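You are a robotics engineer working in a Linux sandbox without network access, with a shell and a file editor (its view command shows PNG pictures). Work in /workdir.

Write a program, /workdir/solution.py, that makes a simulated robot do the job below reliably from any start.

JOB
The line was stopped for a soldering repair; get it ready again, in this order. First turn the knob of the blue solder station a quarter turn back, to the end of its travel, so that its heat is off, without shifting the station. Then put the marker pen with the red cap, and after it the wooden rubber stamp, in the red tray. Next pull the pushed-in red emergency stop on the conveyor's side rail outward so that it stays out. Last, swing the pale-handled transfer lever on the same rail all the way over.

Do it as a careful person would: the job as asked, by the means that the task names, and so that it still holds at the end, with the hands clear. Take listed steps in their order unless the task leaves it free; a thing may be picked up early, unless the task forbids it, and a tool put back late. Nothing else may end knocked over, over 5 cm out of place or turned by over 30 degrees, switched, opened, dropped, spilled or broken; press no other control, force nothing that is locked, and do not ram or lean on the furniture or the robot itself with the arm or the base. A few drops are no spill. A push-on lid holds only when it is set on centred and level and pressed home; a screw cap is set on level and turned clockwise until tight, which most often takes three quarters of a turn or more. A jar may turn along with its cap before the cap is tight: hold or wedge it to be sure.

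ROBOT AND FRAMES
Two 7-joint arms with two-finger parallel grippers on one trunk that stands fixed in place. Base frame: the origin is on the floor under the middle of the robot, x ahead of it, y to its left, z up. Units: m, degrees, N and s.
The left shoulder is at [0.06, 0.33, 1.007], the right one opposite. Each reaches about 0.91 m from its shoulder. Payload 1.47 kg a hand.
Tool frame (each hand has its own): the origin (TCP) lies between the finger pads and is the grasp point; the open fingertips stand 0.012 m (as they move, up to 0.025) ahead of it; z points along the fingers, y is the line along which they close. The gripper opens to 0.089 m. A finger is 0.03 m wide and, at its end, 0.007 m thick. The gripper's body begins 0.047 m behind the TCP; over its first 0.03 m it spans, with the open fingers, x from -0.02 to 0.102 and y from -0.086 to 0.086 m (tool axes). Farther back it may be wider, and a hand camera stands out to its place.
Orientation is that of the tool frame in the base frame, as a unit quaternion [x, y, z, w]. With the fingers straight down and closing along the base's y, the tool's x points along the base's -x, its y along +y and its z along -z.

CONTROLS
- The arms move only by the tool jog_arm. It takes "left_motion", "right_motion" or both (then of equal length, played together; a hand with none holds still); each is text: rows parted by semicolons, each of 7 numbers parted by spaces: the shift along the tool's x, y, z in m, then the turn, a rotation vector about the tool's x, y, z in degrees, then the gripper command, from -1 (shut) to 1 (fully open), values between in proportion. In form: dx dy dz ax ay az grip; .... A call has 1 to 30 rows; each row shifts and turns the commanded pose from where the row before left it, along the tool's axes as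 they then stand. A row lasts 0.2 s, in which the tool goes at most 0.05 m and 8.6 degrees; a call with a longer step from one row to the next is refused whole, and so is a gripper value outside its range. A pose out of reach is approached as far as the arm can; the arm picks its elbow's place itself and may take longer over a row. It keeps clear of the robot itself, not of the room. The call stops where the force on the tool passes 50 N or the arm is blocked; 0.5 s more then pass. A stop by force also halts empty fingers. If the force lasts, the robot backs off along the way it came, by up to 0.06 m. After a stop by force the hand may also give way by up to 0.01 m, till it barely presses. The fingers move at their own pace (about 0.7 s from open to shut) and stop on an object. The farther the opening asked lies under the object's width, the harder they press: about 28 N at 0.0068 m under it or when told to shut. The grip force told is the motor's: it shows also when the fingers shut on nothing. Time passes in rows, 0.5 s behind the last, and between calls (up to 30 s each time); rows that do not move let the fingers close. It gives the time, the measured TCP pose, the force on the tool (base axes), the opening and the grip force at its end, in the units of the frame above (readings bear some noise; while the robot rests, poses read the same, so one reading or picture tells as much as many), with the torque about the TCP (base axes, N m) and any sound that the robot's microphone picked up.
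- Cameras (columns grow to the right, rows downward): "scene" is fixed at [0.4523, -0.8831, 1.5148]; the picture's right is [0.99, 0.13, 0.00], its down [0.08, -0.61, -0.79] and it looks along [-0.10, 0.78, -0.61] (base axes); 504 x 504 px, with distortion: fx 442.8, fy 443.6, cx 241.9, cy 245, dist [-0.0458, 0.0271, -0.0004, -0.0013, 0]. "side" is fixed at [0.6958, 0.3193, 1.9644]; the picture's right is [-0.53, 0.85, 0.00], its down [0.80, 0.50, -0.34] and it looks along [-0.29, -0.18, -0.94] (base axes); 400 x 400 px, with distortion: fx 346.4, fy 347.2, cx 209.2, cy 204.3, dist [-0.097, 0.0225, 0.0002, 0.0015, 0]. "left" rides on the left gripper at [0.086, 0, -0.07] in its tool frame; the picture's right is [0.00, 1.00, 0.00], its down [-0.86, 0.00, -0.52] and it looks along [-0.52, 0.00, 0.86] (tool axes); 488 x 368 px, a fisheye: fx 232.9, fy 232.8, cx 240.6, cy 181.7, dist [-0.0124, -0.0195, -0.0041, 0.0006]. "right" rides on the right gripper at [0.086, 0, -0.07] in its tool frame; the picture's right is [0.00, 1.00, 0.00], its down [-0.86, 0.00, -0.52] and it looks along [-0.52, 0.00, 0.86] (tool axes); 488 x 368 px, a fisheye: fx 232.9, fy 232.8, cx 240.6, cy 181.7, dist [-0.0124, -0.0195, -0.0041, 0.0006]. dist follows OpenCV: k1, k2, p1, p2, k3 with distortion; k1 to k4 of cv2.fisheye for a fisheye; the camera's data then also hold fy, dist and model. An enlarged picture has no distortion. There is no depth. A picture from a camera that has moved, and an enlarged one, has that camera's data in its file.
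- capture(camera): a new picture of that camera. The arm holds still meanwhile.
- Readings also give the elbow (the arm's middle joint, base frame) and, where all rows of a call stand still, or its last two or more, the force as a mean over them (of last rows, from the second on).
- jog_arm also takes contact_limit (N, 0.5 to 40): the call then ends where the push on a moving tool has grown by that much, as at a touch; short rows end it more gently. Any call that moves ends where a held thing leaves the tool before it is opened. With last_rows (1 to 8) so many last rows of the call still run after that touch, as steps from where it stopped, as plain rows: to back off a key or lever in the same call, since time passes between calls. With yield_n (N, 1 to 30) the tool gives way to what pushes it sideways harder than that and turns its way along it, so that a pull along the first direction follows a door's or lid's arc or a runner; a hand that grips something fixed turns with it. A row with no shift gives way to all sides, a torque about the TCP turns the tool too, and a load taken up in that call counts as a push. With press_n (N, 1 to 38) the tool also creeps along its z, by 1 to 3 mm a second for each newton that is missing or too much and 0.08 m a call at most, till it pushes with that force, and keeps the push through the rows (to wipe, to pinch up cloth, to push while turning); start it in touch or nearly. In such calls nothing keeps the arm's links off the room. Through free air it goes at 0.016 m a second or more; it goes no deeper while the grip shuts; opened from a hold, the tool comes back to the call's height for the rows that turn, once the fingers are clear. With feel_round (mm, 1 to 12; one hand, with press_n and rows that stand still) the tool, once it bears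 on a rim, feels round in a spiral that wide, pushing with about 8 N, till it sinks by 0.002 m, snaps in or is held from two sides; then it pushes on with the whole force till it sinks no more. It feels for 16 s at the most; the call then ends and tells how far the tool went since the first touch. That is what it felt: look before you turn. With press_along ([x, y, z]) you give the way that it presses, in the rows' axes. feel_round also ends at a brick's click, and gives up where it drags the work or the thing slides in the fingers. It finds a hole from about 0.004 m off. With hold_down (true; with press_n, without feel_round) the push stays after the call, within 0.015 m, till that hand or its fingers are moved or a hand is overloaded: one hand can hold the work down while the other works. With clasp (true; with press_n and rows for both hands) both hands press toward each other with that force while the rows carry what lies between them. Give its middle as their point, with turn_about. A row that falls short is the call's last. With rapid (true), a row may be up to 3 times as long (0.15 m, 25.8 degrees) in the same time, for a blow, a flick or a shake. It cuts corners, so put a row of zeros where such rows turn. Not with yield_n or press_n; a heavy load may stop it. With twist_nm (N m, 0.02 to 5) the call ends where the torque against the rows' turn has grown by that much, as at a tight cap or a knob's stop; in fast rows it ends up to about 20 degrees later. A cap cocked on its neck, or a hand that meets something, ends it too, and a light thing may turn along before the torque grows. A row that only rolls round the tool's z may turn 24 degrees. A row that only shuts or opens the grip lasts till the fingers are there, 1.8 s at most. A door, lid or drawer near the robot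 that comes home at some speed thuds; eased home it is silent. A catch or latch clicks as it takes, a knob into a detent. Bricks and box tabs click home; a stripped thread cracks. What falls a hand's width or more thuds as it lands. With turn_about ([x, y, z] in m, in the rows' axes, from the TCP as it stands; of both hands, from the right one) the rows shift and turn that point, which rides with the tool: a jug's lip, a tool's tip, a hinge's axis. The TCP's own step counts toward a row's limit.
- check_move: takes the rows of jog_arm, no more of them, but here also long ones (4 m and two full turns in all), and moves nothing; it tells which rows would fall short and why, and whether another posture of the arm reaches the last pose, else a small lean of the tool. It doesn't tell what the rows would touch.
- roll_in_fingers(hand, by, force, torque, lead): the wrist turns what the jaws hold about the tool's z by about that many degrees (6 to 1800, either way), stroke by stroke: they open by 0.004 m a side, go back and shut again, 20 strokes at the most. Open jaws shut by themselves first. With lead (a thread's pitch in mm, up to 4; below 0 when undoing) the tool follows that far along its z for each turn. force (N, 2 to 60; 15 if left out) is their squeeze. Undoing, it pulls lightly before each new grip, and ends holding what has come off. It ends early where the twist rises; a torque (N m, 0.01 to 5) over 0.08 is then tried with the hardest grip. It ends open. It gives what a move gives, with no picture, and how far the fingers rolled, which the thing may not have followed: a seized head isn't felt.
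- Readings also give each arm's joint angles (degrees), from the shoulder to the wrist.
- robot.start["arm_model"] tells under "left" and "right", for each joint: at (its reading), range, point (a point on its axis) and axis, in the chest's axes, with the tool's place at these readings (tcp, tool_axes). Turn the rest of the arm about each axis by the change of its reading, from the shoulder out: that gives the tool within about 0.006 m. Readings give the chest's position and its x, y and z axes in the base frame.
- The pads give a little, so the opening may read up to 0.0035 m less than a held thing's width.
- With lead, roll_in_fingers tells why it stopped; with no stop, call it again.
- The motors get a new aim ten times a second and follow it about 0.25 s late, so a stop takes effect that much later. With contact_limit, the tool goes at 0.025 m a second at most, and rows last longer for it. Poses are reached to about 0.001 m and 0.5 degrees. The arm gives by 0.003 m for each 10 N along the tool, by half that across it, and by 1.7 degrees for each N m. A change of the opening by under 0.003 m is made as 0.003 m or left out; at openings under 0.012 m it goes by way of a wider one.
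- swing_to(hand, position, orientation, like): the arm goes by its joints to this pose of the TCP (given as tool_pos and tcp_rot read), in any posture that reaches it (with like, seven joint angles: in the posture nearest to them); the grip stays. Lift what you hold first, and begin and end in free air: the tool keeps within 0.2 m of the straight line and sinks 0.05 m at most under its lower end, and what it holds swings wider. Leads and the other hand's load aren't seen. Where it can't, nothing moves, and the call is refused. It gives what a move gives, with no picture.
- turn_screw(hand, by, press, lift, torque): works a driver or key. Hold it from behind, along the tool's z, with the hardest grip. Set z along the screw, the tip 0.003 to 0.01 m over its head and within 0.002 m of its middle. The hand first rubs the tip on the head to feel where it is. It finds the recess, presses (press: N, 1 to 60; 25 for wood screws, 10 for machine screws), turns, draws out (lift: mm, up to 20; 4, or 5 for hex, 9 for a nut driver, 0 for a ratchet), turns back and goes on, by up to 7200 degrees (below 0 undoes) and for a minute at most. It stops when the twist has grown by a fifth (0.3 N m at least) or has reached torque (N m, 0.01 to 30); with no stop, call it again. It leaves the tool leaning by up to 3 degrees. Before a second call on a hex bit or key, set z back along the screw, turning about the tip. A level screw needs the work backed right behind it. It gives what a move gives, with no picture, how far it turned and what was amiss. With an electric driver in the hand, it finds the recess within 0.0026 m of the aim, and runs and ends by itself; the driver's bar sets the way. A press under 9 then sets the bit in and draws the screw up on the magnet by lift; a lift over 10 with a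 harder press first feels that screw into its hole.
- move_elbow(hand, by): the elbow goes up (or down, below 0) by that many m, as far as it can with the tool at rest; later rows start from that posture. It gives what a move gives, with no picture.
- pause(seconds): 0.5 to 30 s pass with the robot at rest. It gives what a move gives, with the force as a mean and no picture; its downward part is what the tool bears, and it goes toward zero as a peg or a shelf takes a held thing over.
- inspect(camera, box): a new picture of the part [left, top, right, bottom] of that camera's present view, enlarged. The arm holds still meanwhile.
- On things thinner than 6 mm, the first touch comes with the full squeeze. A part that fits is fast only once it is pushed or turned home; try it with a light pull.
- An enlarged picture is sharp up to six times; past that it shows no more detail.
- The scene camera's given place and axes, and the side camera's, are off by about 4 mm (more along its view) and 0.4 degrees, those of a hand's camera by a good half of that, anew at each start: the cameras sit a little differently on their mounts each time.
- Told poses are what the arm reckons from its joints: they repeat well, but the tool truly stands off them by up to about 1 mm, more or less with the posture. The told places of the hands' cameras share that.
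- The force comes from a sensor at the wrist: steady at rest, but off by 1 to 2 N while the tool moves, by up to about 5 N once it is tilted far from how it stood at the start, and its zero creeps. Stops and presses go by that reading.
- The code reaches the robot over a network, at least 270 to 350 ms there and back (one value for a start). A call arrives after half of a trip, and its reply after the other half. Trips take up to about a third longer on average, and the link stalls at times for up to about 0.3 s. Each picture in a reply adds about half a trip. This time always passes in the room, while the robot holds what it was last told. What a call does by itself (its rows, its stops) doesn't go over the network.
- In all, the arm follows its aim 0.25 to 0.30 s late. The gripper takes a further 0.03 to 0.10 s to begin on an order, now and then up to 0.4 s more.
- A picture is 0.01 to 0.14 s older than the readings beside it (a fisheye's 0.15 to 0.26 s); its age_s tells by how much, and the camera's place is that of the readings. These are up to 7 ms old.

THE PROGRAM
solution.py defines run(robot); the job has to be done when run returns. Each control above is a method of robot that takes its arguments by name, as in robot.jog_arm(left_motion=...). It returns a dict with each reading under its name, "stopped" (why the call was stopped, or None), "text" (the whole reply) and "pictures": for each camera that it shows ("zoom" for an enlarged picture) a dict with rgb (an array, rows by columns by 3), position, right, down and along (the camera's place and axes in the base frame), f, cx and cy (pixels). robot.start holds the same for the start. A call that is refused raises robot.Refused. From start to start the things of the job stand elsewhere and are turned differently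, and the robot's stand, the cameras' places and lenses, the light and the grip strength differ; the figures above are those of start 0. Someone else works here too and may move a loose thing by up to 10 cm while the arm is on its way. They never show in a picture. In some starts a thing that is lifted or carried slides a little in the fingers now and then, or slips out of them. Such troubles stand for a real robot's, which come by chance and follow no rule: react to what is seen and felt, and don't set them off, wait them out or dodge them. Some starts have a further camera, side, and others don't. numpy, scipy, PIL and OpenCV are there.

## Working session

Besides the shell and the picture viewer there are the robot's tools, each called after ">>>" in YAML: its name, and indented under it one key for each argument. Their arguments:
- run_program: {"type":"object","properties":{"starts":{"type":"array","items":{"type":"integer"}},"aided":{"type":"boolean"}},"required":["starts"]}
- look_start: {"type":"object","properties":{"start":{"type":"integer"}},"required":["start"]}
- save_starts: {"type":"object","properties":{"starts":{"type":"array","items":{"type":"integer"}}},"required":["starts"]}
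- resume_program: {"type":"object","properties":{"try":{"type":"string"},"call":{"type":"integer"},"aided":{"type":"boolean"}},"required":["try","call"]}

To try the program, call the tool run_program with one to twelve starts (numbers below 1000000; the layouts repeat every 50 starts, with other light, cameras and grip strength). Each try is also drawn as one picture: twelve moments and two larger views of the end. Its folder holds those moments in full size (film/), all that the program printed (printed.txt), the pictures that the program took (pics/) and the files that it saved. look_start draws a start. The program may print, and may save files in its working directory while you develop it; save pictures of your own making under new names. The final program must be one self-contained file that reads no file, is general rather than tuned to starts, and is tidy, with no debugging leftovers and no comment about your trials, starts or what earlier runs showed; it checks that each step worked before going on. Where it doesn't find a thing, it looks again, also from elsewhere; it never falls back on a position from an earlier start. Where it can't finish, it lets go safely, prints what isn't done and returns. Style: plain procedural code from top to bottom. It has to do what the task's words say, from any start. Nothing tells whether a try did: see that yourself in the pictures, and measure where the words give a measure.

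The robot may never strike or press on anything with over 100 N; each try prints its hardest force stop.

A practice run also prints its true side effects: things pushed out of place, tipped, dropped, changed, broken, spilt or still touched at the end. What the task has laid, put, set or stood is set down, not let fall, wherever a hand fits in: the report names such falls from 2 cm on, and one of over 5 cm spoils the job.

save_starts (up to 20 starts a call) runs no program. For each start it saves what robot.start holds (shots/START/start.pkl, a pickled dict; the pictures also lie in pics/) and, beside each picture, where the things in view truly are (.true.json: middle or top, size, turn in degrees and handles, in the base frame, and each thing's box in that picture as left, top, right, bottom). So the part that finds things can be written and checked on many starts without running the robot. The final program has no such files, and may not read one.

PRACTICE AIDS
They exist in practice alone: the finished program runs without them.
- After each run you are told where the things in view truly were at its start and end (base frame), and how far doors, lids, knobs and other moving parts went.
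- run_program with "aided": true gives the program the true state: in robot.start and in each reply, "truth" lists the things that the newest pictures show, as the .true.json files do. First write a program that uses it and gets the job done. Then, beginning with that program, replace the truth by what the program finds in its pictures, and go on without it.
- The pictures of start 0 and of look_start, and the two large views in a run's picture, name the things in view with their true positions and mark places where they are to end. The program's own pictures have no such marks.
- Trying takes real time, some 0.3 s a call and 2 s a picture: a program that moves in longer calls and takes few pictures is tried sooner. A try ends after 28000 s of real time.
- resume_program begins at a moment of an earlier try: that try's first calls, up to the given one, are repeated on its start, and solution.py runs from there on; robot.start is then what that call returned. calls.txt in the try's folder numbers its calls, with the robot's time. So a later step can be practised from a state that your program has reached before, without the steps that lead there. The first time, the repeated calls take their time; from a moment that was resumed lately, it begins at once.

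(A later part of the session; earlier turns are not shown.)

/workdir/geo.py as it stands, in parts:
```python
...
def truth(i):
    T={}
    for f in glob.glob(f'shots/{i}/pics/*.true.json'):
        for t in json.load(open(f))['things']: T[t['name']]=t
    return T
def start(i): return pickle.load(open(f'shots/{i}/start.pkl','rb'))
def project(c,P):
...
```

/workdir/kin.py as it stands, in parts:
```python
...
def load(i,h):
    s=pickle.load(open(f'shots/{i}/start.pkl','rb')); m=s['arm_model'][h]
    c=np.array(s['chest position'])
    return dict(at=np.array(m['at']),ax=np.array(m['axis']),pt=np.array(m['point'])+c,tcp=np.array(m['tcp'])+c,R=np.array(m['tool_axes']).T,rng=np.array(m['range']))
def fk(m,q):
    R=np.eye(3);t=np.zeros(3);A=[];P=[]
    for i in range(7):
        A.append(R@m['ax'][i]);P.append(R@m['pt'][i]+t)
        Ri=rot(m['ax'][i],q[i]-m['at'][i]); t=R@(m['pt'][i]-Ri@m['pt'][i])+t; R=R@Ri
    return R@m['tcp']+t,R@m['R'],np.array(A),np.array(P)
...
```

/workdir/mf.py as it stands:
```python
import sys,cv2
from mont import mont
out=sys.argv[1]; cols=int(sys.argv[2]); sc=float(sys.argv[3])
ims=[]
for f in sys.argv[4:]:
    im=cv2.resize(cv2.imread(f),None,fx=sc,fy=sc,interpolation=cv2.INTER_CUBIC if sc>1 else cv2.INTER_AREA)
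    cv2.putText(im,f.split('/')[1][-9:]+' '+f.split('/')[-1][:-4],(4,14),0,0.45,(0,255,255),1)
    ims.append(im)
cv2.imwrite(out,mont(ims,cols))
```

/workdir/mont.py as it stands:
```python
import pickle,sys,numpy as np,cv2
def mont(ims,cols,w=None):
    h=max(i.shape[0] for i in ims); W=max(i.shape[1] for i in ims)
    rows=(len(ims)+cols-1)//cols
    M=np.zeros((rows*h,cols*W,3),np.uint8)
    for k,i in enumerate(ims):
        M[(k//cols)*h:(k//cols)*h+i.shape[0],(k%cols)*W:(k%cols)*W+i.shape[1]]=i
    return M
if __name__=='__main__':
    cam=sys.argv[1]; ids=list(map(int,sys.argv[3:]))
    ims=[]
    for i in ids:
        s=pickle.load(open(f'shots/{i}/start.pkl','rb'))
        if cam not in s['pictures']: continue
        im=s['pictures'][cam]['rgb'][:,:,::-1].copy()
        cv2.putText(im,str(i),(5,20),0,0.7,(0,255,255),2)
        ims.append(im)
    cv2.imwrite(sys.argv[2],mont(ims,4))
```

View /workdir/v/a.png

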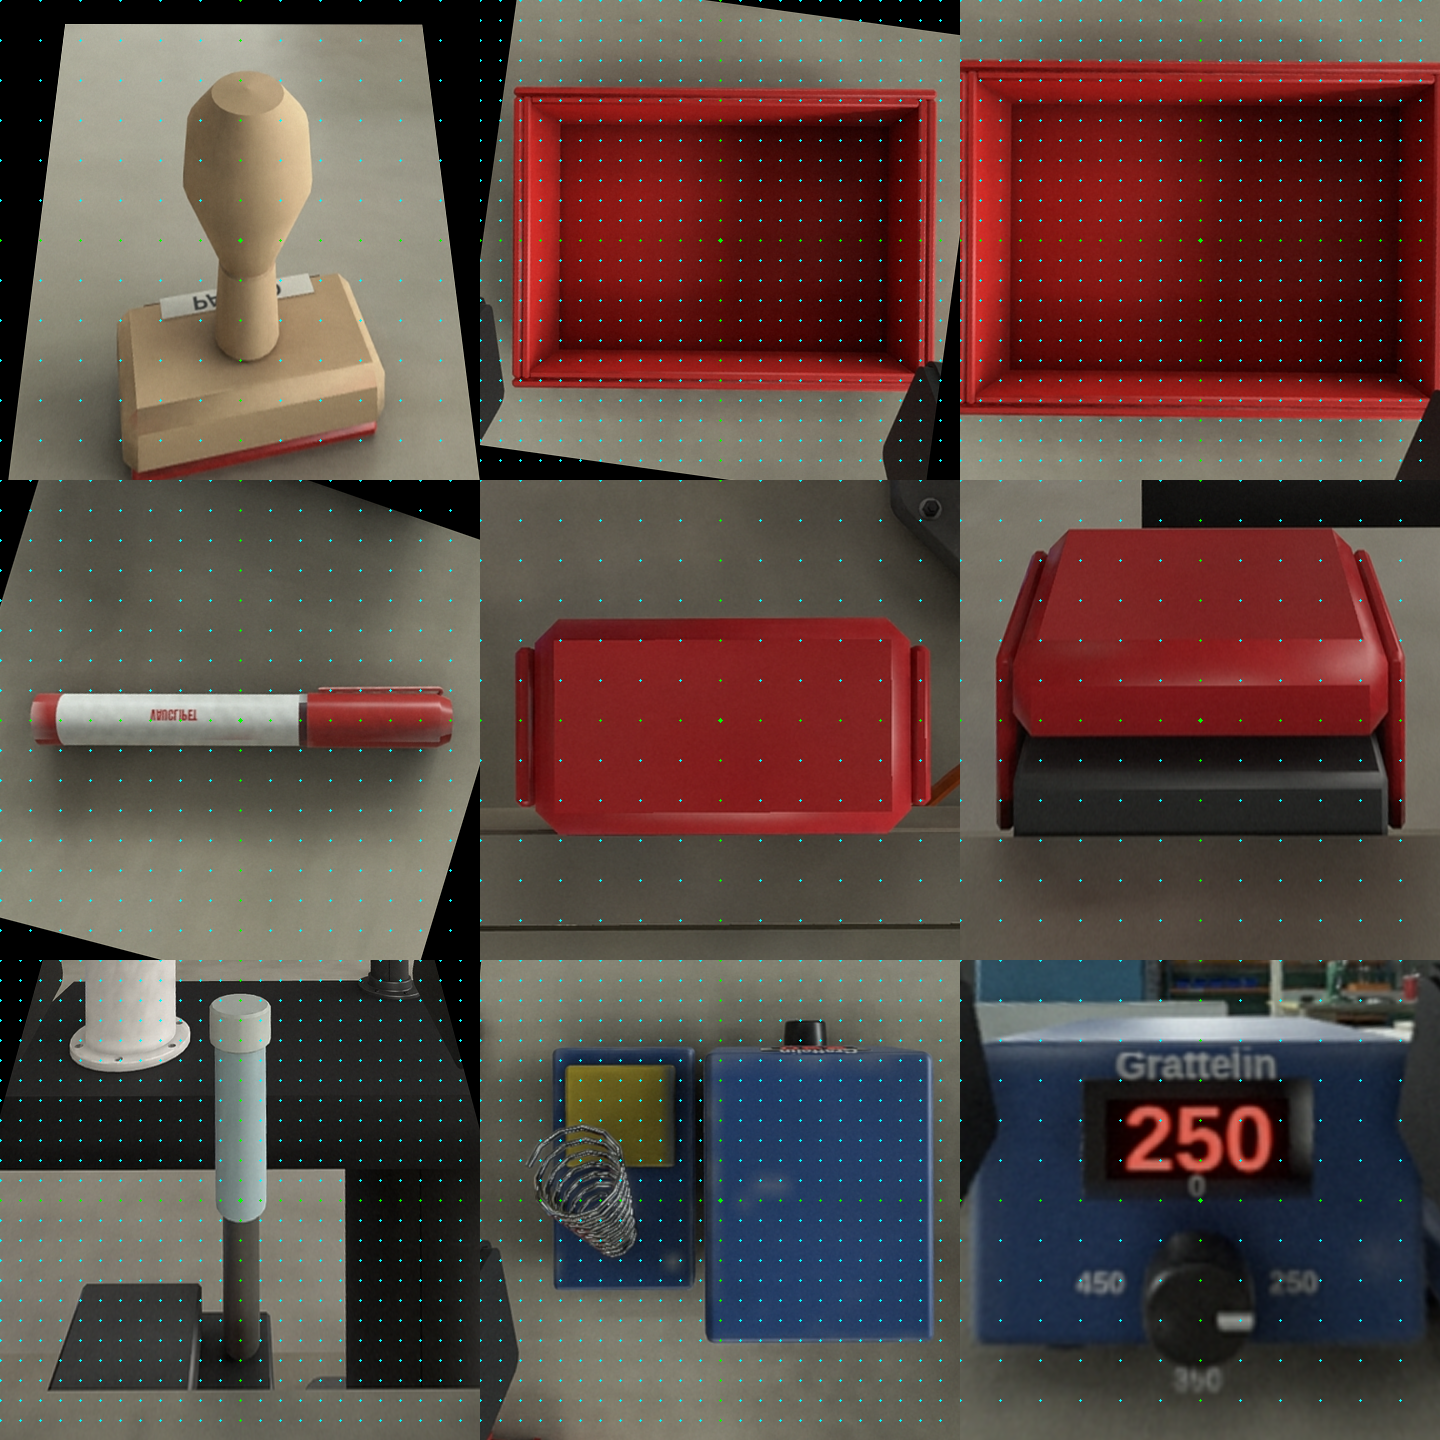

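```bash
cd /workdir && cat > lib1.py <<'E'
import numpy as np
from scipy.spatial.transform import Rotation as Rot
np.set_printoptions(precision=4,suppress=True,linewidth=170)
X,Y,Z=np.eye(3)
DOWN=np.diag([-1.,1,-1])
S={}
def rot(a,d): return Rot.from_rotvec(np.radians(d)*np.asarray(a,float)).as_matrix()
def pose(h): r=S['r']; return np.array(r[h+'_tool_pos']), Rot.from_quat(r[h+'_tcp_rot']).as_matrix()
def show(h,tag,p=None,R=None):
    r=S['r']; p1,R1=pose(h)
    T={t['name']:t for t in r.get('truth',[])}
    ex=''
    for n in S.get('watch',[]):
        if n in T: ex+=' %s=%s'%(n[-6:],T[n].get('now',T[n].get('centre')))
    snd=[l for l in r['text'].split('\n') if 'sound' in l or 'heard' in l]
    print(tag,'t',r['time_s'],'p',p1 if p is None else (p1-p),'' if R is None else np.degrees(Rot.from_matrix(R1@R.T).as_rotvec()).round(1),'F',r[h+'_ft_force'],'M',r[h+'_moment'],'w',r[h+'_gripper_width'],r[h+'_finger_force'],r['stopped'],ex,snd)
def go(h,way,w,step=0.04,ang=8,still=0,tag='go',**kw):
    p0,R0=pose(h); out=[]; g=np.clip(2*w/0.089-1,-1,1)
    for p1,R1 in way:
        rv=Rot.from_matrix(R0.T@R1).as_rotvec()
        n=int(max(1,np.ceil(np.linalg.norm(p1-p0)/step),np.ceil(np.degrees(np.linalg.norm(rv))/ang)))
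        for i in range(n):
            R=R0@Rot.from_rotvec(rv*i/n).as_matrix()
            out.append(' '.join('%.5f'%v for v in [*(R.T@(p1-p0)/n),*np.degrees(rv/n),g]))
        p0,R0=p1,R1
    out+=['0 0 0 0 0 0 %.4f'%g]*still
    S['r']=S['robot'].jog_arm(**{h+'_motion':';'.join(out)},**kw)
    show(h,tag,*(way[-1] if way else ()))
def swing(h,p,R,like):
    S['r']=S['robot'].swing_to(hand=h,position=[float(v) for v in p],orientation=[float(v) for v in Rot.from_matrix(R).as_quat()],like=like)
    show(h,'swing',p,R); print(S['r'][h+'_joint angles'])
E
cat > t3.py <<'E'
def run(robot):
    S['r']=robot.start; S['robot']=robot
    T={t['name']:t for t in robot.start['truth']}
    k=np.array(T['solder station heat knob']['pivot']); S['watch']=['solder station heat knob','solder station']
    R0=rot(Y,-15)@DOWN; h='left'
    def kp(a,back=0): Ra=rot(X,a); return k+Ra@(np.array([-0.025,0,0.0143])-back*R0[:,2]), Ra@R0
    swing(h,*kp(0,0.17),[60,50,-88,145,80,58,95])
    robot.capture(camera=h)
    for a in (-22,22):
        go(h,[kp(a,0.05)],0.089); robot.inspect(camera=h,box=[171,112,311,252]); print(S['r'][h+'_joint angles'])
    go(h,[kp(20,0.02)],0.038)
    go(h,[kp(20)],0.038,step=0.004,contact_limit=4)
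    robot.capture(camera=h)
    for s in range(3):
        go(h,[],0.027,still=2,tag='near')
        go(h,[],0.020,still=3,tag='close')
        if s==0: robot.capture(camera=h)
        for a in ((15,10,0,-20) if s==0 else (-20,) if s==1 else (16,12,8,4,0)):
            go(h,[kp(a)] if s!=1 else [kp(b) for b in range(15,-21,-5)],0.020,ang=5,still=2,tag='turn %d'%a)
        print(S['r'][h+'_joint angles'])
        go(h,[],0.034,still=2,tag='open')
        if s<2: go(h,[kp(a) for a in range(-15,21,5)],0.034,tag='back')
    go(h,[kp(0,0.05)],0.05)
    print(S['r']['text'])
    robot.inspect(camera=h,box=[171,112,311,252])
    go(h,[kp(0,0.17)],0.089)
    h='right'; S['watch']=['emergency stop','transfer lever']
    e=np.array(T['emergency stop']['centre']); R=rot(Z,90)@DOWN
    swing(h,e+[0,0,0.22],R,[0,-20,0,120,0,80,90])
    robot.capture(camera=h)
    go(h,[(e+[0,0,0.05],R)],0.075)
    robot.capture(camera=h)
    go(h,[(e+[0,0,0.013],R)],0.075,step=0.005,contact_limit=4)
    print(S['r'][h+'_joint angles'])
    robot.capture(camera=h)
    go(h,[],0.0,still=4,tag='close')
    for i in range(7):
        p,_=pose(h)
        S['r']=robot.jog_arm(right_motion='0 0 -0.003 0 0 0 -1;0 0 0 0 0 0 -1;0 0 0 0 0 0 -1'); show(h,'pull')
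        if S['r'][h+'_ft_force'][2]<-25: break
    S['r']=robot.jog_arm(right_motion='0 0 0 0 0 0 -1;0 0 0 0 0 0 -1;0 0 0 0 0 0 -1'); show(h,'zero')
    go(h,[],0.075,still=4,tag='open')
    go(h,[(e+[0,0,0.22],R)],0.089)
    robot.capture(camera=h)
    pv=np.array(T['transfer lever']['pivot'])
    def lp(a,r=0.185): Ra=rot(X,-a); return pv+Ra@(0.16*Z+(r-0.16)*(rot(X,15)@Z)), Ra@rot(X,15)@R
    go(h,[lp(0,0.3)],0.06)
    robot.capture(camera=h)
    go(h,[lp(0,0.21)],0.06)
    go(h,[lp(0,0.168)],0.06,step=0.005,contact_limit=4)
    print(S['r'][h+'_joint angles'])
    go(h,[],0.0,still=4,tag='close')
    for a in (3,6,12,18,25,32,39,45,48,51,53,55):
        go(h,[lp(a,0.168)],0.0,still=2,tag='lever %d'%a)
        if np.linalg.norm(S['r'][h+'_ft_force'])>30: break
    print(S['r'][h+'_joint angles'])
    robot.capture(camera=h)
    go(h,[],0.06,still=4,tag='open')
    go(h,[lp(50,0.28)],0.06)
    robot.capture(camera=h)
    go(h,[lp(0,0.33)],0.089)
    robot.capture(camera=h)
E
cat lib1.py t3.py > solution.py
```

```text
(no output)
```

>>> run_program:
  starts: [6]
  aided: true

```text
start 6: the program ran to its end; ended at 121 s after 75 calls; force stops 0; side effects: none; picture: runs/004_start6/film.png
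truly, at the start (base frame, m): solder station heat knob middle [0.381, 0.478, 0.793], turned to 90.0 degrees (shut 0.0, open 270.0); marker pen middle [0.398, 0.263, 0.774], turned 179.0 degrees; red reject tray top [0.805, 0.14, 0.769], turned -162.0 degrees; rubber stamp middle [0.697, -0.021, 0.803], turned -54.0 degrees; emergency stop middle [0.25, -0.48, 0.774], slid to 0.012 (shut 0.0, open 0.012); transfer lever middle [0.238, -0.26, 0.822], turned to 0.0 degrees (shut 0.0, open 50.0); solder station middle [0.462, 0.43, 0.833], turned -90.0 degrees
truly, at the end (base frame, m): solder station heat knob middle [0.379, 0.479, 0.793], turned to 0.0 degrees (shut 0.0, open 270.0); marker pen middle [0.398, 0.263, 0.774], turned 179.0 degrees; red reject tray top [0.805, 0.14, 0.769], turned -162.0 degrees; rubber stamp middle [0.697, -0.021, 0.803], turned -54.0 degrees; emergency stop middle [0.25, -0.48, 0.786], slid to -0.0 (shut 0.0, open 0.012); transfer lever middle [0.238, -0.167, 0.778], turned to 50.0 degrees (shut 0.0, open 50.0); solder station middle [0.46, 0.431, 0.833], turned -90.0 degrees; small axial fan middle [0.52, 0.82, 0.843], turned 110.0 degrees; fan impeller middle [0.52, 0.82, 0.811], turned to -0.0 degrees (shut 0.0, open 360.0)
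truly, parts that move: solder station heat knob turns from 0 (shut) to 270 (open) degrees: 90 at the start, -0 to 90.2 on the way, 0 at the end; emergency stop slides from 0 (shut) to 12 (open) mm: 12 at the start, 0 to 12 on the way, -0 at the end; transfer lever turns from 0 (shut) to 50 (open) degrees: 0 at the start, 0 to 50 on the way, 50 at the end; fan impeller turns from 0 (shut) to 360 (open) degrees: -0 at the start, -0 to -0 on the way, -0 at the end
None  y stop=-0.0  lever=0.0 []
[-5.9, -63.9, 12.3, 178.2, 28.2, 68.2, 77.8]
close t 96.5 p [ 0.2379 -0.262   0.8668]  F [-2.4, 0.4, 1.4] M [-0.15, 0.18, 0.0] w 0.0293 24.8 None  y stop=-0.0  lever=0.0 []
lever 3 t 98.0 p [ 0.0002  0.0001 -0.001 ] [-0.1  0.1 -0.2] F [-2.7, -2.3, -0.1] M [-0.11, -0.34, 0.08] w 0.0293 25.1 None  y stop=-0.0  lever=3.0 []
lever 6 t 99.5 p [ 0.0002 -0.0007 -0.0006] [-0.4 -0.1 -0.4] F [-1.8, -1.6, -5.4] M [-0.1, 0.23, -0.13] w 0.0293 25.1 None  y stop=-0.0  lever=5.8 []
lever 12 t 100.9 p [-0.0001  0.0005 -0.0007] [-0.  -0.2 -0.2] F [2.0, -2.7, -2.8] M [-0.11, -0.09, -0.25] w 0.0293 25.0 None  y stop=-0.0  lever=12.1 []
lever 18 t 102.4 p [ 0.     -0.0007 -0.0004] [ 0.   0.1 -0. ] F [0.9, -3.8, -3.2] M [-0.03, -0.15, -0.32] w 0.0293 24.4 None  y stop=-0.0  lever=17.8 []
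lever 25 t 103.9 p [ 0.     -0.0004 -0.0003] [-0.1  0.   0.1] F [0.7, -5.1, -3.0] M [0.05, -0.17, -0.31] w 0.0293 24.5 None  y stop=-0.0  lever=24.8 []
lever 32 t 105.4 p [ 0.0001 -0.0008 -0.0001] [-0.   0.1 -0. ] F [3.4, -8.3, -3.5] M [-0.01, -0.09, -0.19] w 0.0293 24.5 None  y stop=-0.0  lever=31.8 []
lever 39 t 106.9 p [ 0.     -0.0001 -0.0007] [-0.1 -0.1  0.1] F [4.0, -9.6, -3.6] M [0.04, -0.2, -0.11] w 0.0293 24.7 None  y stop=-0.0  lever=38.9 []
lever 45 t 108.3 p [ 0.0001 -0.0031  0.0023] [ 0.8 -0.2 -0. ] F [5.0, -10.6, -4.8] M [0.09, 0.04, -0.25] w 0.0293 25.5 None  y stop=-0.0  lever=43.6 []
lever 48 t 109.4 p [ 0.0001 -0.0092  0.0086] [ 3.8 -0.2 -0. ] F [5.2, -10.8, -5.0] M [0.05, 0.09, -0.23] w 0.0293 24.9 None  y stop=-0.0  lever=43.6 []
lever 51 t 110.5 p [ 0.0001 -0.0149  0.0152] [ 6.8 -0.2 -0. ] F [5.2, -10.7, -5.2] M [0.05, 0.03, -0.22] w 0.0293 24.8 None  y stop=-0.0  lever=43.6 []
lever 53 t 111.6 p [ 0.0001 -0.0186  0.0197] [ 8.8 -0.2 -0. ] F [5.0, -10.7, -5.2] M [0.09, 0.06, -0.2] w 0.0293 24.6 None  y stop=-0.0  lever=43.6 []
lever 55 t 112.7 p [ 0.0001 -0.022   0.0244] [10.8 -0.2 -0. ] F [5.0, -10.5, -5.5] M [0.1, 0.01, -0.23] w 0.0293 25.2 None  y stop=-0.0  lever=43.6 []
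[-21.2, -35.3, 81.6, 149.9, 19.0, 63.0, 128.2]
open t 116.2 p [ 0.238  -0.1442  0.8208]  F [-0.1, -1.3, -0.4] M [0.14, -0.02, 0.01] w 0.0597 0.1 None  y stop=-0.0  lever=50.0 ['heard: click']
go t 117.3 p [ 0.0001 -0.0738 -0.0774] [6.3 0.1 0.5] F [-0.5, -1.1, -0.4] M [0.11, -0.06, 0.04] w 0.0597 0.1 None  y stop=-0.0  lever=50.0 []
go t 120.2 p [-0.0009  0.0015  0.0005] [-0.2 -0.2 -0. ] F [0.0, 0.6, -0.2] M [-0.09, 0.02, 0.0] w 0.0887 0.1 None  y stop=-0.0  lever=50.0 []
```

```bash
cd /workdir; head -78 runs/004_start6/printed.txt | grep -vE "^(right_|left_|chest|time_s)" | sed 's/  */ /g' | cut -c1-210; P=runs/004_start6/pics; python3 mf.py v/a.png 5 0.75 $(ls $P/*.png | grep -v 000_)
```

```text
swing t 5.4 p [ 0.0003 -0.0001 -0.0002] [ 0.2 -0.1 0. ] F [0.0, 0.5, 0.1] M [-0.07, 0.01, -0.01] w 0.0887 0.1 None t knob=90.0 tation=[0.462, 0.43, 0.833] []
[62.0, 88.9, -134.3, 150.4, 65.3, 109.8, 89.4]
go t 7.8 p [-0.0004 -0.0011 0.0002] [-0.3 0.1 -0.1] F [0.1, 0.1, -0.2] M [0.01, 0.03, 0.03] w 0.0887 0.0 None t knob=90.0 tation=[0.462, 0.43, 0.833] []
[45.1, 72.7, -105.2, 144.8, 78.9, 108.6, 83.4]
go t 10.4 p [ 0.0002 0.0007 -0.0002] [ 0.2 -0.2 0.1] F [-0.2, 0.5, 0.0] M [-0.08, -0.02, -0.06] w 0.0887 0.1 None t knob=90.0 tation=[0.462, 0.43, 0.833] []
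[103.2, 101.7, -97.5, 167.7, 89.8, 76.7, 112.9]
go t 12.6 p [-0.0002 0.0001 0.0003] [-0. 0.2 0.1] F [-0.2, 0.5, 0.0] M [-0.07, -0.03, -0.05] w 0.0376 0.1 None t knob=90.0 tation=[0.462, 0.43, 0.833] []
go t 14.6 p [-0.0001 -0. -0.0004] [-0. 0.2 0.1] F [0.0, 0.5, -0.2] M [-0.07, -0.01, -0.04] w 0.0376 0.1 None t knob=90.0 tation=[0.462, 0.43, 0.833] []
near t 16.6 p [0.3638 0.4731 0.8061] F [0.0, 0.6, -0.1] M [-0.09, -0.01, -0.05] w 0.0268 0.1 None t knob=90.0 tation=[0.462, 0.43, 0.833] []
close t 18.3 p [0.3639 0.4729 0.806 ] F [-0.3, -2.2, 0.0] M [-0.1, 0.05, -0.22] w 0.0253 14.5 None t knob=90.2 tation=[0.462, 0.43, 0.833] []
turn 15 t 20.3 p [-0.0003 -0.0004 -0.0004] [-0.1 -0.1 -0.3] F [0.2, -2.4, 0.0] M [-0.08, 0.07, -0.19] w 0.0253 14.8 None t knob=85.3 tation=[0.462, 0.43, 0.833] []
turn 10 t 21.8 p [-0.0003 -0.0002 -0.0004] [0.3 0. 0.1] F [-2.2, -2.7, 0.0] M [-0.09, 0.07, -0.21] w 0.0253 14.3 None t knob=80.7 tation=[0.462, 0.43, 0.833] []
turn 0 t 23.7 p [-0.0004 0.0007 -0.0004] [ 0. -0.1 -0.1] F [-1.3, -2.0, 0.0] M [-0.07, 0.13, -0.18] w 0.0253 14.6 None t knob=70.5 tation=[0.462, 0.431, 0.833] []
turn -20 t 25.9 p [-0.0005 0. -0.0001] [-0.3 0. 0.5] F [-3.0, 0.7, -0.6] M [0.05, 0.05, -0.1] w 0.0253 14.1 None t knob=50.5 tation=[0.462, 0.431, 0.833] []
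[51.4, 70.2, -97.6, 148.7, 86.0, 98.5, 85.9]
open t 27.4 p [0.3642 0.4833 0.8074] F [0.0, 0.0, -0.2] M [0.01, 0.01, 0.03] w 0.0344 0.1 None t knob=50.7 tation=[0.462, 0.431, 0.833] []
back t 29.9 p [ 0.0006 0.0003 -0. ] [-0. -0.2 -0.1] F [-0.4, 0.7, 0.0] M [-0.11, -0.04, -0.07] w 0.0344 0.1 None t knob=50.7 tation=[0.462, 0.431, 0.833] []
near t 31.4 p [0.365 0.4733 0.8065] F [0.0, 0.5, -0.1] M [-0.09, -0.01, -0.04] w 0.0264 0.1 None t knob=50.7 tation=[0.462, 0.431, 0.833] []
close t 33.6 p [0.365 0.4732 0.8064] F [0.1, 0.6, -0.2] M [-0.1, -0.01, -0.04] w 0.0253 14.7 None t knob=50.8 tation=[0.462, 0.431, 0.833] []
turn -20 t 36.9 p [-0.0004 -0.0005 0.0007] [ 0. -0.2 0.1] F [0.5, 0.2, -0.3] M [0.0, 0.05, 0.04] w 0.0253 14.8 None t knob=11.5 tation=[0.461, 0.43, 0.833] []
[51.5, 71.4, -97.9, 148.8, 86.4, 99.5, 85.5]
open t 38.4 p [0.3636 0.4824 0.8071] F [0.2, 0.1, -0.3] M [-0.01, 0.04, 0.01] w 0.0344 0.1 None t knob=11.5 tation=[0.461, 0.43, 0.833] []
back t 40.9 p [ 0.0007 -0.0001 -0.0005] [0.1 0.2 0. ] F [0.1, 0.2, 0.1] M [-0.07, -0.01, -0.03] w 0.0344 0.1 None t knob=11.5 tation=[0.461, 0.43, 0.833] []
near t 42.4 p [0.3648 0.4731 0.8057] F [-0.1, 0.5, -0.1] M [-0.08, -0.02, -0.05] w 0.0264 0.1 None t knob=11.5 tation=[0.461, 0.43, 0.833] []
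close t 44.6 p [0.3648 0.4726 0.8054] F [-0.2, -2.3, -0.1] M [-0.14, 0.0, -0.02] w 0.0253 15.4 None t knob=11.8 tation=[0.461, 0.43, 0.833] []
turn 16 t 46.1 p [ 0.0006 -0.0006 -0.0011] [ 0.3 -0.2 -0.2] F [2.3, -0.6, -2.8] M [-0.12, 0.02, -0.13] w 0.0253 15.3 None t knob=7.9 tation=[0.461, 0.43, 0.833] []
turn 12 t 47.6 p [-0.0006 0.0012 0.0003] [ 0. 0.2 -0. ] F [0.6, -1.7, -4.6] M [-0.14, 0.1, -0.19] w 0.0253 14.9 None t knob=3.2 tation=[0.46, 0.431, 0.833] []
turn 8 t 49.1 p [-0.0009 0.0008 0. ] [ 0.1 -0.1 0.2] F [-1.1, 0.5, -3.9] M [0.13, 0.1, -0.1] w 0.0253 14.4 None t knob=-0.0 tation=[0.46, 0.431, 0.833] []
turn 4 t 50.5 p [-0.0008 0.0003 0. ] [ 0.2 0.4 -0. ] F [-3.1, 0.8, -3.6] M [0.2, 0.11, 0.04] w 0.0253 14.7 None t knob=-0.0 tation=[0.46, 0.431, 0.833] []
turn 0 t 52.0 p [-0.0003 0.0002 0.0006] [-0.1 -0.1 0.2] F [-4.5, 0.0, -2.1] M [0.14, 0.14, -0.06] w 0.0256 15.0 None t knob=-0.0 tation=[0.46, 0.431, 0.833] []
[73.3, 83.8, -98.8, 158.7, 94.6, 86.4, 93.7]
open t 54.4 p [0.3637 0.4782 0.8079] F [0.2, 0.3, 0.2] M [-0.04, 0.05, -0.01] w 0.034 0.0 None t knob=0.0 tation=[0.46, 0.431, 0.833] []
go t 55.7 p [ 0.0016 -0.0009 0.0004] [ 0. -0.3 -0.3] F [0.3, 0.3, -0.2] M [-0.07, 0.04, -0.01] w 0.05 0.1 None t knob=0.0 tation=[0.46, 0.431, 0.833] []
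left joints allow a turn about the tool's z of: [270.0, -80.0]
go t 58.1 p [-0.0009 0.0002 0.0002] [-0.4 -0.2 0.3] F [0.4, 0.4, 0.2] M [-0.05, 0.07, -0.02] w 0.0887 0.1 None t knob=0.0 tation=[0.46, 0.431, 0.833] []
swing t 63.0 p [0.0003 0.0002 0. ] [ 0.2 -0. 0.2] F [0.0, 0.0, -0.1] M [0.01, 0.0, 0.0] w 0.0887 0.0 None y stop=0.012 lever=0.0 []
[-22.9, -49.6, -11.5, 151.0, -8.7, 78.3, 61.2]
go t 65.4 p [-0.001 0. 0.0003] [ 0. 0.2 -0.2] F [0.3, -0.1, -0.5] M [0.0, 0.04, 0.01] w 0.0749 0.1 None y stop=0.012 lever=0.0 []
go t 68.4 p [ 0.0002 -0.0009 -0.0011] [-0.1 0.1 -0.2] F [0.0, -0.1, -0.2] M [0.0, 0.01, 0.0] w 0.0749 0.0 None y stop=0.012 lever=0.0 []
[-24.4, -23.2, -18.7, 173.9, -15.3, 29.1, 62.0]
close t 71.0 p [ 0.2503 -0.481 0.7862] F [0.3, -0.8, -0.1] M [0.0, -0.46, 0.21] w 0.054 24.8 None y stop=0.012 lever=0.0 []
pull t 72.5 p [ 0.25 -0.4809 0.7874] F [0.6, -1.3, -3.7] M [-0.03, -0.55, 0.28] w 0.054 24.4 None y stop=0.0108 lever=0.0 []
pull t 74.0 p [ 0.2502 -0.4807 0.7921] F [-0.5, -0.4, -2.5] M [-0.11, -0.29, 0.31] w 0.054 24.4 None y stop=0.0063 lever=0.0 []
pull t 75.4 p [ 0.2501 -0.481 0.7957] F [-1.6, 0.1, 0.4] M [0.24, -0.29, 0.26] w 0.054 24.8 None y stop=0.0027 lever=0.0 []
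pull t 76.9 p [ 0.2504 -0.481 0.7984] F [-0.6, 0.7, 0.2] M [-0.13, -0.09, -0.12] w 0.054 25.1 None y stop=0.0 lever=0.0 ['heard: click']
pull t 78.4 p [ 0.2504 -0.481 0.7984] F [4.0, -2.6, -9.1] M [-0.18, 0.34, -0.01] w 0.054 25.0 None y stop=-0.0 lever=0.0 []
pull t 79.9 p [ 0.2504 -0.481 0.7985] F [6.7, -5.2, -18.4] M [-0.03, 0.01, 0.21] w 0.054 24.0 None y stop=-0.0 lever=0.0 []
pull t 81.4 p [ 0.2504 -0.481 0.7986] F [9.6, -7.3, -26.7] M [-0.03, -0.11, 0.12] w 0.054 24.5 None y stop=-0.0 lever=0.0 []
zero t 82.9 p [ 0.2504 -0.481 0.7987] F [9.6, -7.2, -26.6] M [-0.03, -0.1, 0.13] w 0.054 24.0 None y stop=-0.0 lever=0.0 []
open t 85.4 p [ 0.2502 -0.48 0.7987] F [0.0, 0.0, -0.4] M [0.0, 0.0, 0.0] w 0.0756 0.1 None y stop=-0.0 lever=0.0 []
go t 87.3 p [-0.0004 -0.0006 0.009 ] [-0.2 -0.3 0. ] F [-0.1, -0.1, -0.2] M [0.02, 0.0, 0.0] w 0.0887 0.1 None y stop=-0.0 lever=0.0 []
go t 89.7 p [ 0.0008 -0.0003 0.0005] [-0.2 0. -0.2] F [0.1, 0.7, 0.1] M [-0.11, 0.01, 0.01] w 0.06 0.1 None y stop=-0.0 lever=0.0 []
go t 91.7 p [-0.0007 0.0007 0.0004] [ 0.4 0.3 -0.1] F [0.0, 0.6, 0.2] M [-0.09, 0.0, 0.01] w 0.06 0.1 None y stop=-0.0 lever=0.0 []
go t 94.4 p [ 0.0004 -0. -0.0007] [0. 0.2 0.4] F [0.0, 0.5, -0.1] M [-0.07, 0.0, 0.0] w 0.06 0.0 None y stop=-0.0 lever=0.0 []
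[-5.9, -63.9, 12.3, 178.2, 28.2, 68.2, 77.8]
close t 96.5 p [ 0.2379 -0.262 0.8668] F [-2.4, 0.4, 1.4] M [-0.15, 0.18, 0.0] w 0.0293 24.8 None y stop=-0.0 lever=0.0 []
lever 3 t 98.0 p [ 0.0002 0.0001 -0.001 ] [-0.1 0.1 -0.2] F [-2.7, -2.3, -0.1] M [-0.11, -0.34, 0.08] w 0.0293 25.1 None y stop=-0.0 lever=3.0 []
lever 6 t 99.5 p [ 0.0002 -0.0007 -0.0006] [-0.4 -0.1 -0.4] F [-1.8, -1.6, -5.4] M [-0.1, 0.23, -0.13] w 0.0293 25.1 None y stop=-0.0 lever=5.8 []
lever 12 t 100.9 p [-0.0001 0.0005 -0.0007] [-0. -0.2 -0.2] F [2.0, -2.7, -2.8] M [-0.11, -0.09, -0.25] w 0.0293 25.0 None y stop=-0.0 lever=12.1 []
```

View /workdir/v/a.png

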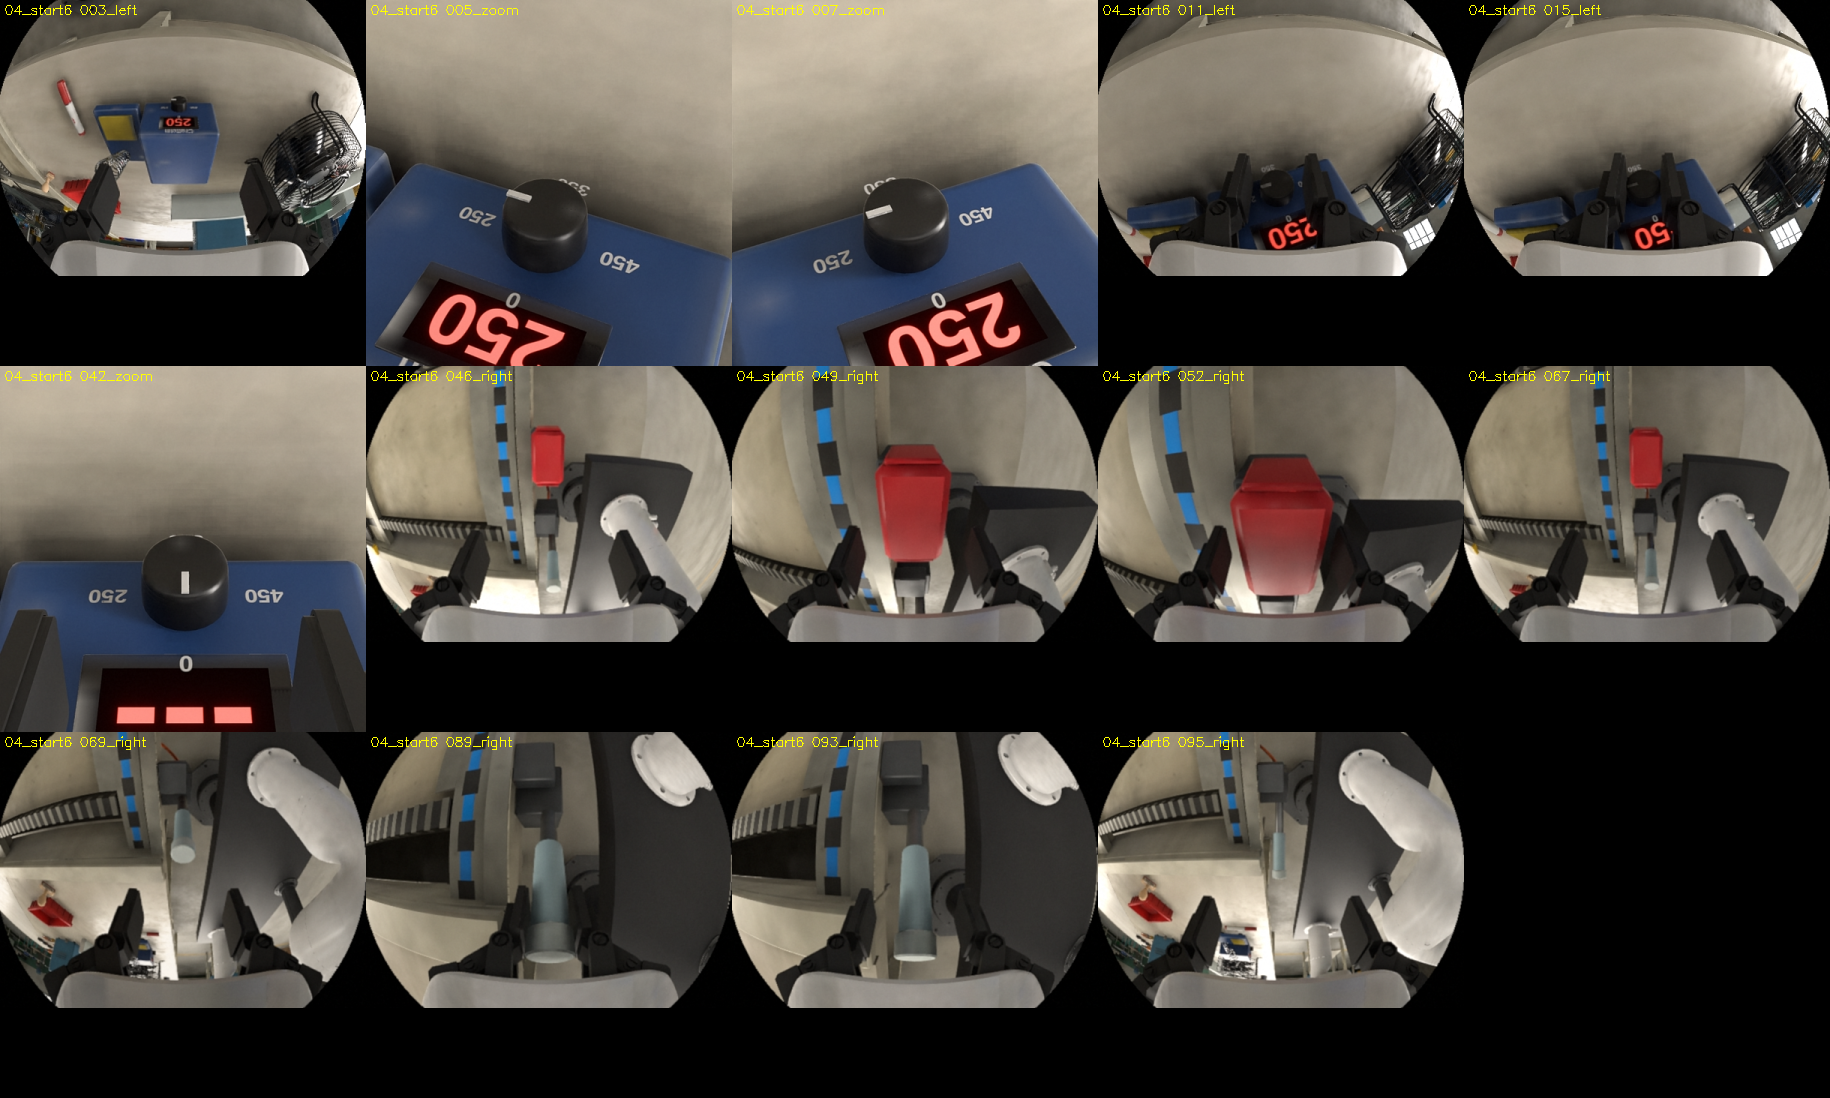

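```bash
cd /workdir && python3 - <<'E'
from kin import *
np.set_printoptions(precision=3,suppress=True,linewidth=160)
l=load(6,'left');r=load(6,'right')
Pl=fk(l,[62.0, 88.9, -134.3, 150.4, 65.3, 109.8, 89.4])[3];Pr=fk(r,[-21.2, -35.3, 81.6, 149.9, 19.0, 63.0, 128.2])[3]
print('left elbow',Pl[2],Pl[3],'right wrist',Pr[5],Pr[6],np.linalg.norm(Pl[3]-Pr[5]))
from geo import *
def col(c,P):
    uv=project(c,np.array(P)); u,v=np.round(uv).astype(int)
    if not(2<u<486 and 2<v<366): return None
    return cv2.GaussianBlur(c['rgb'].astype(np.float32),(0,0),0.8)[v,u]
def f(x,ref):
    if x is None: return '        -        '
    d=np.log(x+3)-np.log(ref+3); return '%5.2f %5.2f %5.2f'%(d[0]-d[1],d[1]-d[2],d[1])
print('ref | body | stamp | cap | white | tray | blue | lever | stop')
for i in range(20):
    s=start(i);T=truth(i);c=s['pictures']['left'];cr=s['pictures']['right']
    ref=np.median(c['rgb'][110:220,120:330].reshape(-1,3),0); refr=np.median(cr['rgb'][60:220,80:400].reshape(-1,3),0)
    m=T['marker pen'];a=np.radians(m['yaw']);u=np.array([np.cos(a),np.sin(a),0])
    t=T['red reject tray'];k=np.array(T['solder station heat knob']['pivot'])
    print(i,ref.astype(int),'|'.join([f(np.median(c['rgb'][345:365,200:280].reshape(-1,3),0),ref),f(col(c,T['rubber stamp']['handles'][0]),ref),f(col(c,m['centre']+0.044*u),ref),f(col(c,m['centre']-0.002*u),ref),f(col(c,t.get('top',t.get('centre'))),ref),f(col(c,k+[0.07,0.02,0.057]),ref),f(col(cr,T['transfer lever']['centre']),refr),f(col(cr,T['emergency stop']['centre']),refr)]))
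E
python3 - <<'E'
import sys; sys.path.insert(0,'/workdir')
import os; os.chdir('/workdir')
from geo import *
from mont import mont
ims=[]
for i in (0,3,5):
    c=start(i)['pictures']['left']; im=cv2.resize(c['rgb'][:,:,::-1],None,fx=3,fy=3,interpolation=cv2.INTER_CUBIC)
    im=(255*(im/255.)**0.6).astype(np.uint8)
    from scipy.spatial.transform import Rotation as Rot
    s=start(i); p=np.array(s['left_tool_pos']);R=Rot.from_quat(s['left_tcp_rot']).as_matrix()
    for sy in(-1,1):
        for x in(-.015,.015):
            for y,z in((.0444,.012),(.0514,.012),(.0444,-.025)):
                uv=(project(c,p+R@[x,sy*y,z])+0.5)*3; cv2.circle(im,tuple(uv.astype(int)),2,(0,0,255),-1)
    ims.append(im[620:1020,240:1260])
cv2.imwrite('v/a.png',mont(ims,1))
E
```

```text
left elbow [0.198 0.071 1.013] [0.23  0.09  1.049] right wrist [ 0.178 -0.067  1.06 ] [ 0.237 -0.073  0.953] 0.16520733751029387
ref | body | stamp | cap | white | tray | blue | lever | stop
0 [132 129 113] -0.05 -0.10  0.08| 0.12  0.13  0.03| 1.02  0.03 -1.24|-0.04 -0.08  0.17| 1.77  0.08 -2.05|-0.20 -0.40 -0.30|-0.14 -0.13  0.62| 0.89 -0.10 -0.54
1 [187 169 139] -0.05 -0.11 -0.01| 0.11  0.13  0.08| 0.88 -0.03 -1.01|-0.05 -0.08  0.19| 1.33  0.01 -1.48|-0.12 -0.26 -0.02|-0.11 -0.11  0.45| 0.90 -0.16 -0.55
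2 [161 155 139] -0.05 -0.10  0.12| 0.12  0.13  0.07| 0.98 -0.04 -0.94|-0.05 -0.09  0.38| 1.56  0.06 -1.82|-0.15 -0.29 -0.14|-0.08 -0.08  0.45| 1.17 -0.15 -0.87
3 [170 157 136] -0.06 -0.09  0.07| 0.11  0.13  0.09| 0.82 -0.06 -0.78|-0.06 -0.08  0.31| 1.40 -0.03 -1.49|-0.41 -0.56 -0.73|-0.19 -0.18  0.17| 1.08 -0.18 -0.99
4 [183 173 148] -0.07 -0.10 -0.05| 0.10  0.16 -0.02| 0.86 -0.05 -0.87|-0.06 -0.11  0.38| 1.04 -0.05 -1.05|-0.26 -0.42 -0.45|        -        | 1.18 -0.18 -1.03
5 [216 207 181] -0.06 -0.10  0.05| 0.12  0.13 -0.01| 0.83 -0.05 -0.88|-0.04 -0.13  0.20| 1.29 -0.02 -1.35|-0.20 -0.39 -0.30|        -        | 0.97 -0.18 -0.84
6 [177 166 146] -0.04 -0.10  0.06| 0.14  0.14  0.04| 0.85 -0.04 -0.94|-0.03 -0.07  0.16| 1.32 -0.01 -1.56|-0.15 -0.32 -0.21|-0.10 -0.15  0.46| 1.09 -0.21 -1.01
7 [178 167 146] -0.07 -0.11  0.16| 0.06  0.10  0.26| 0.79 -0.05 -0.73|-0.09 -0.11  0.40| 1.36  0.01 -1.42|-0.23 -0.40 -0.29|-0.12 -0.09  0.49| 1.04 -0.18 -0.78
8 [177 163 143] -0.05 -0.10  0.04| 0.12  0.14 -0.08| 0.88 -0.04 -0.92|-0.05 -0.08  0.23|-0.01  0.00 -1.46|-0.25 -0.42 -0.53|        -        | 0.99 -0.17 -0.89
9 [145 131 117] -0.07 -0.10 -0.02| 0.11  0.13  0.10| 0.89 -0.04 -1.00|-0.05 -0.09  0.29| 1.07 -0.03 -1.15|-0.18 -0.36 -0.29|-0.09 -0.11  0.35| 1.20 -0.17 -1.06
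10 [134 123 113] -0.08 -0.11  0.15| 0.10  0.13  0.09| 0.91 -0.07 -0.86|-0.07 -0.08  0.38| 1.34 -0.01 -1.45|-0.17 -0.28 -0.02|-0.16 -0.13  0.42| 1.15 -0.16 -0.94
11 [142 133 109] -0.05 -0.11  0.07| 0.14  0.15 -0.03| 0.83 -0.06 -0.77|-0.05 -0.10  0.39| 1.38  0.01 -1.52|-0.32 -0.50 -0.61|-0.18 -0.17  0.24| 1.03 -0.23 -0.88
12 [182 169 147] -0.05 -0.09  0.01| 0.12  0.13  0.07| 0.89 -0.02 -0.86|-0.06 -0.10  0.36| 1.56  0.07 -1.77|-0.15 -0.32 -0.24|        -        | 1.17 -0.18 -0.94
13 [148 133 112] -0.09 -0.10  0.14| 0.07  0.11  0.30| 0.84 -0.06 -0.75|-0.08 -0.09  0.42| 1.13 -0.03 -1.14|-0.35 -0.52 -0.48|        -        | 1.29 -0.20 -1.27
14 [184 165 137] -0.05 -0.11 -0.04| 0.12  0.12  0.08| 0.94 -0.02 -0.96|-0.05 -0.10  0.31| 1.27  0.03 -1.45|-0.15 -0.35 -0.31|-0.16 -0.15  0.38| 1.09 -0.20 -0.91
15 [168 154 128] -0.05 -0.11  0.09| 0.12  0.12  0.07| 0.95 -0.03 -0.96|-0.05 -0.09  0.31| 1.41  0.01 -1.57|-0.19 -0.40 -0.35|-0.15 -0.16  0.38| 1.15 -0.22 -0.99
16 [183 186 177] -0.04 -0.10  0.02| 0.14  0.14 -0.06| 0.88 -0.07 -1.00|-0.04 -0.08  0.21| 1.30 -0.04 -1.51|-0.19 -0.38 -0.38|-0.18 -0.17  0.32| 1.08 -0.17 -0.90
17 [158 149 132] -0.05 -0.11  0.13| 0.12  0.12  0.03| 0.99 -0.03 -1.10|-0.04 -0.08  0.25| 1.34 -0.05 -1.53|-0.19 -0.37 -0.30|-0.11 -0.13  0.42| 1.12 -0.18 -0.96
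18 [126 120 112] -0.06 -0.11  0.20| 0.11  0.12  0.12| 0.96 -0.05 -0.95|-0.06 -0.08  0.38| 1.62 -0.04 -1.79|-0.34 -0.52 -0.60|        -        | 1.05 -0.19 -0.96
19 [168 157 139] -0.05 -0.10  0.12| 0.10  0.13  0.18| 0.47 -0.04 -0.39|-0.05 -0.09  0.33| 1.42 -0.01 -1.57|-0.24 -0.43 -0.44|-0.15 -0.15  0.40| 1.12 -0.20 -0.96
```

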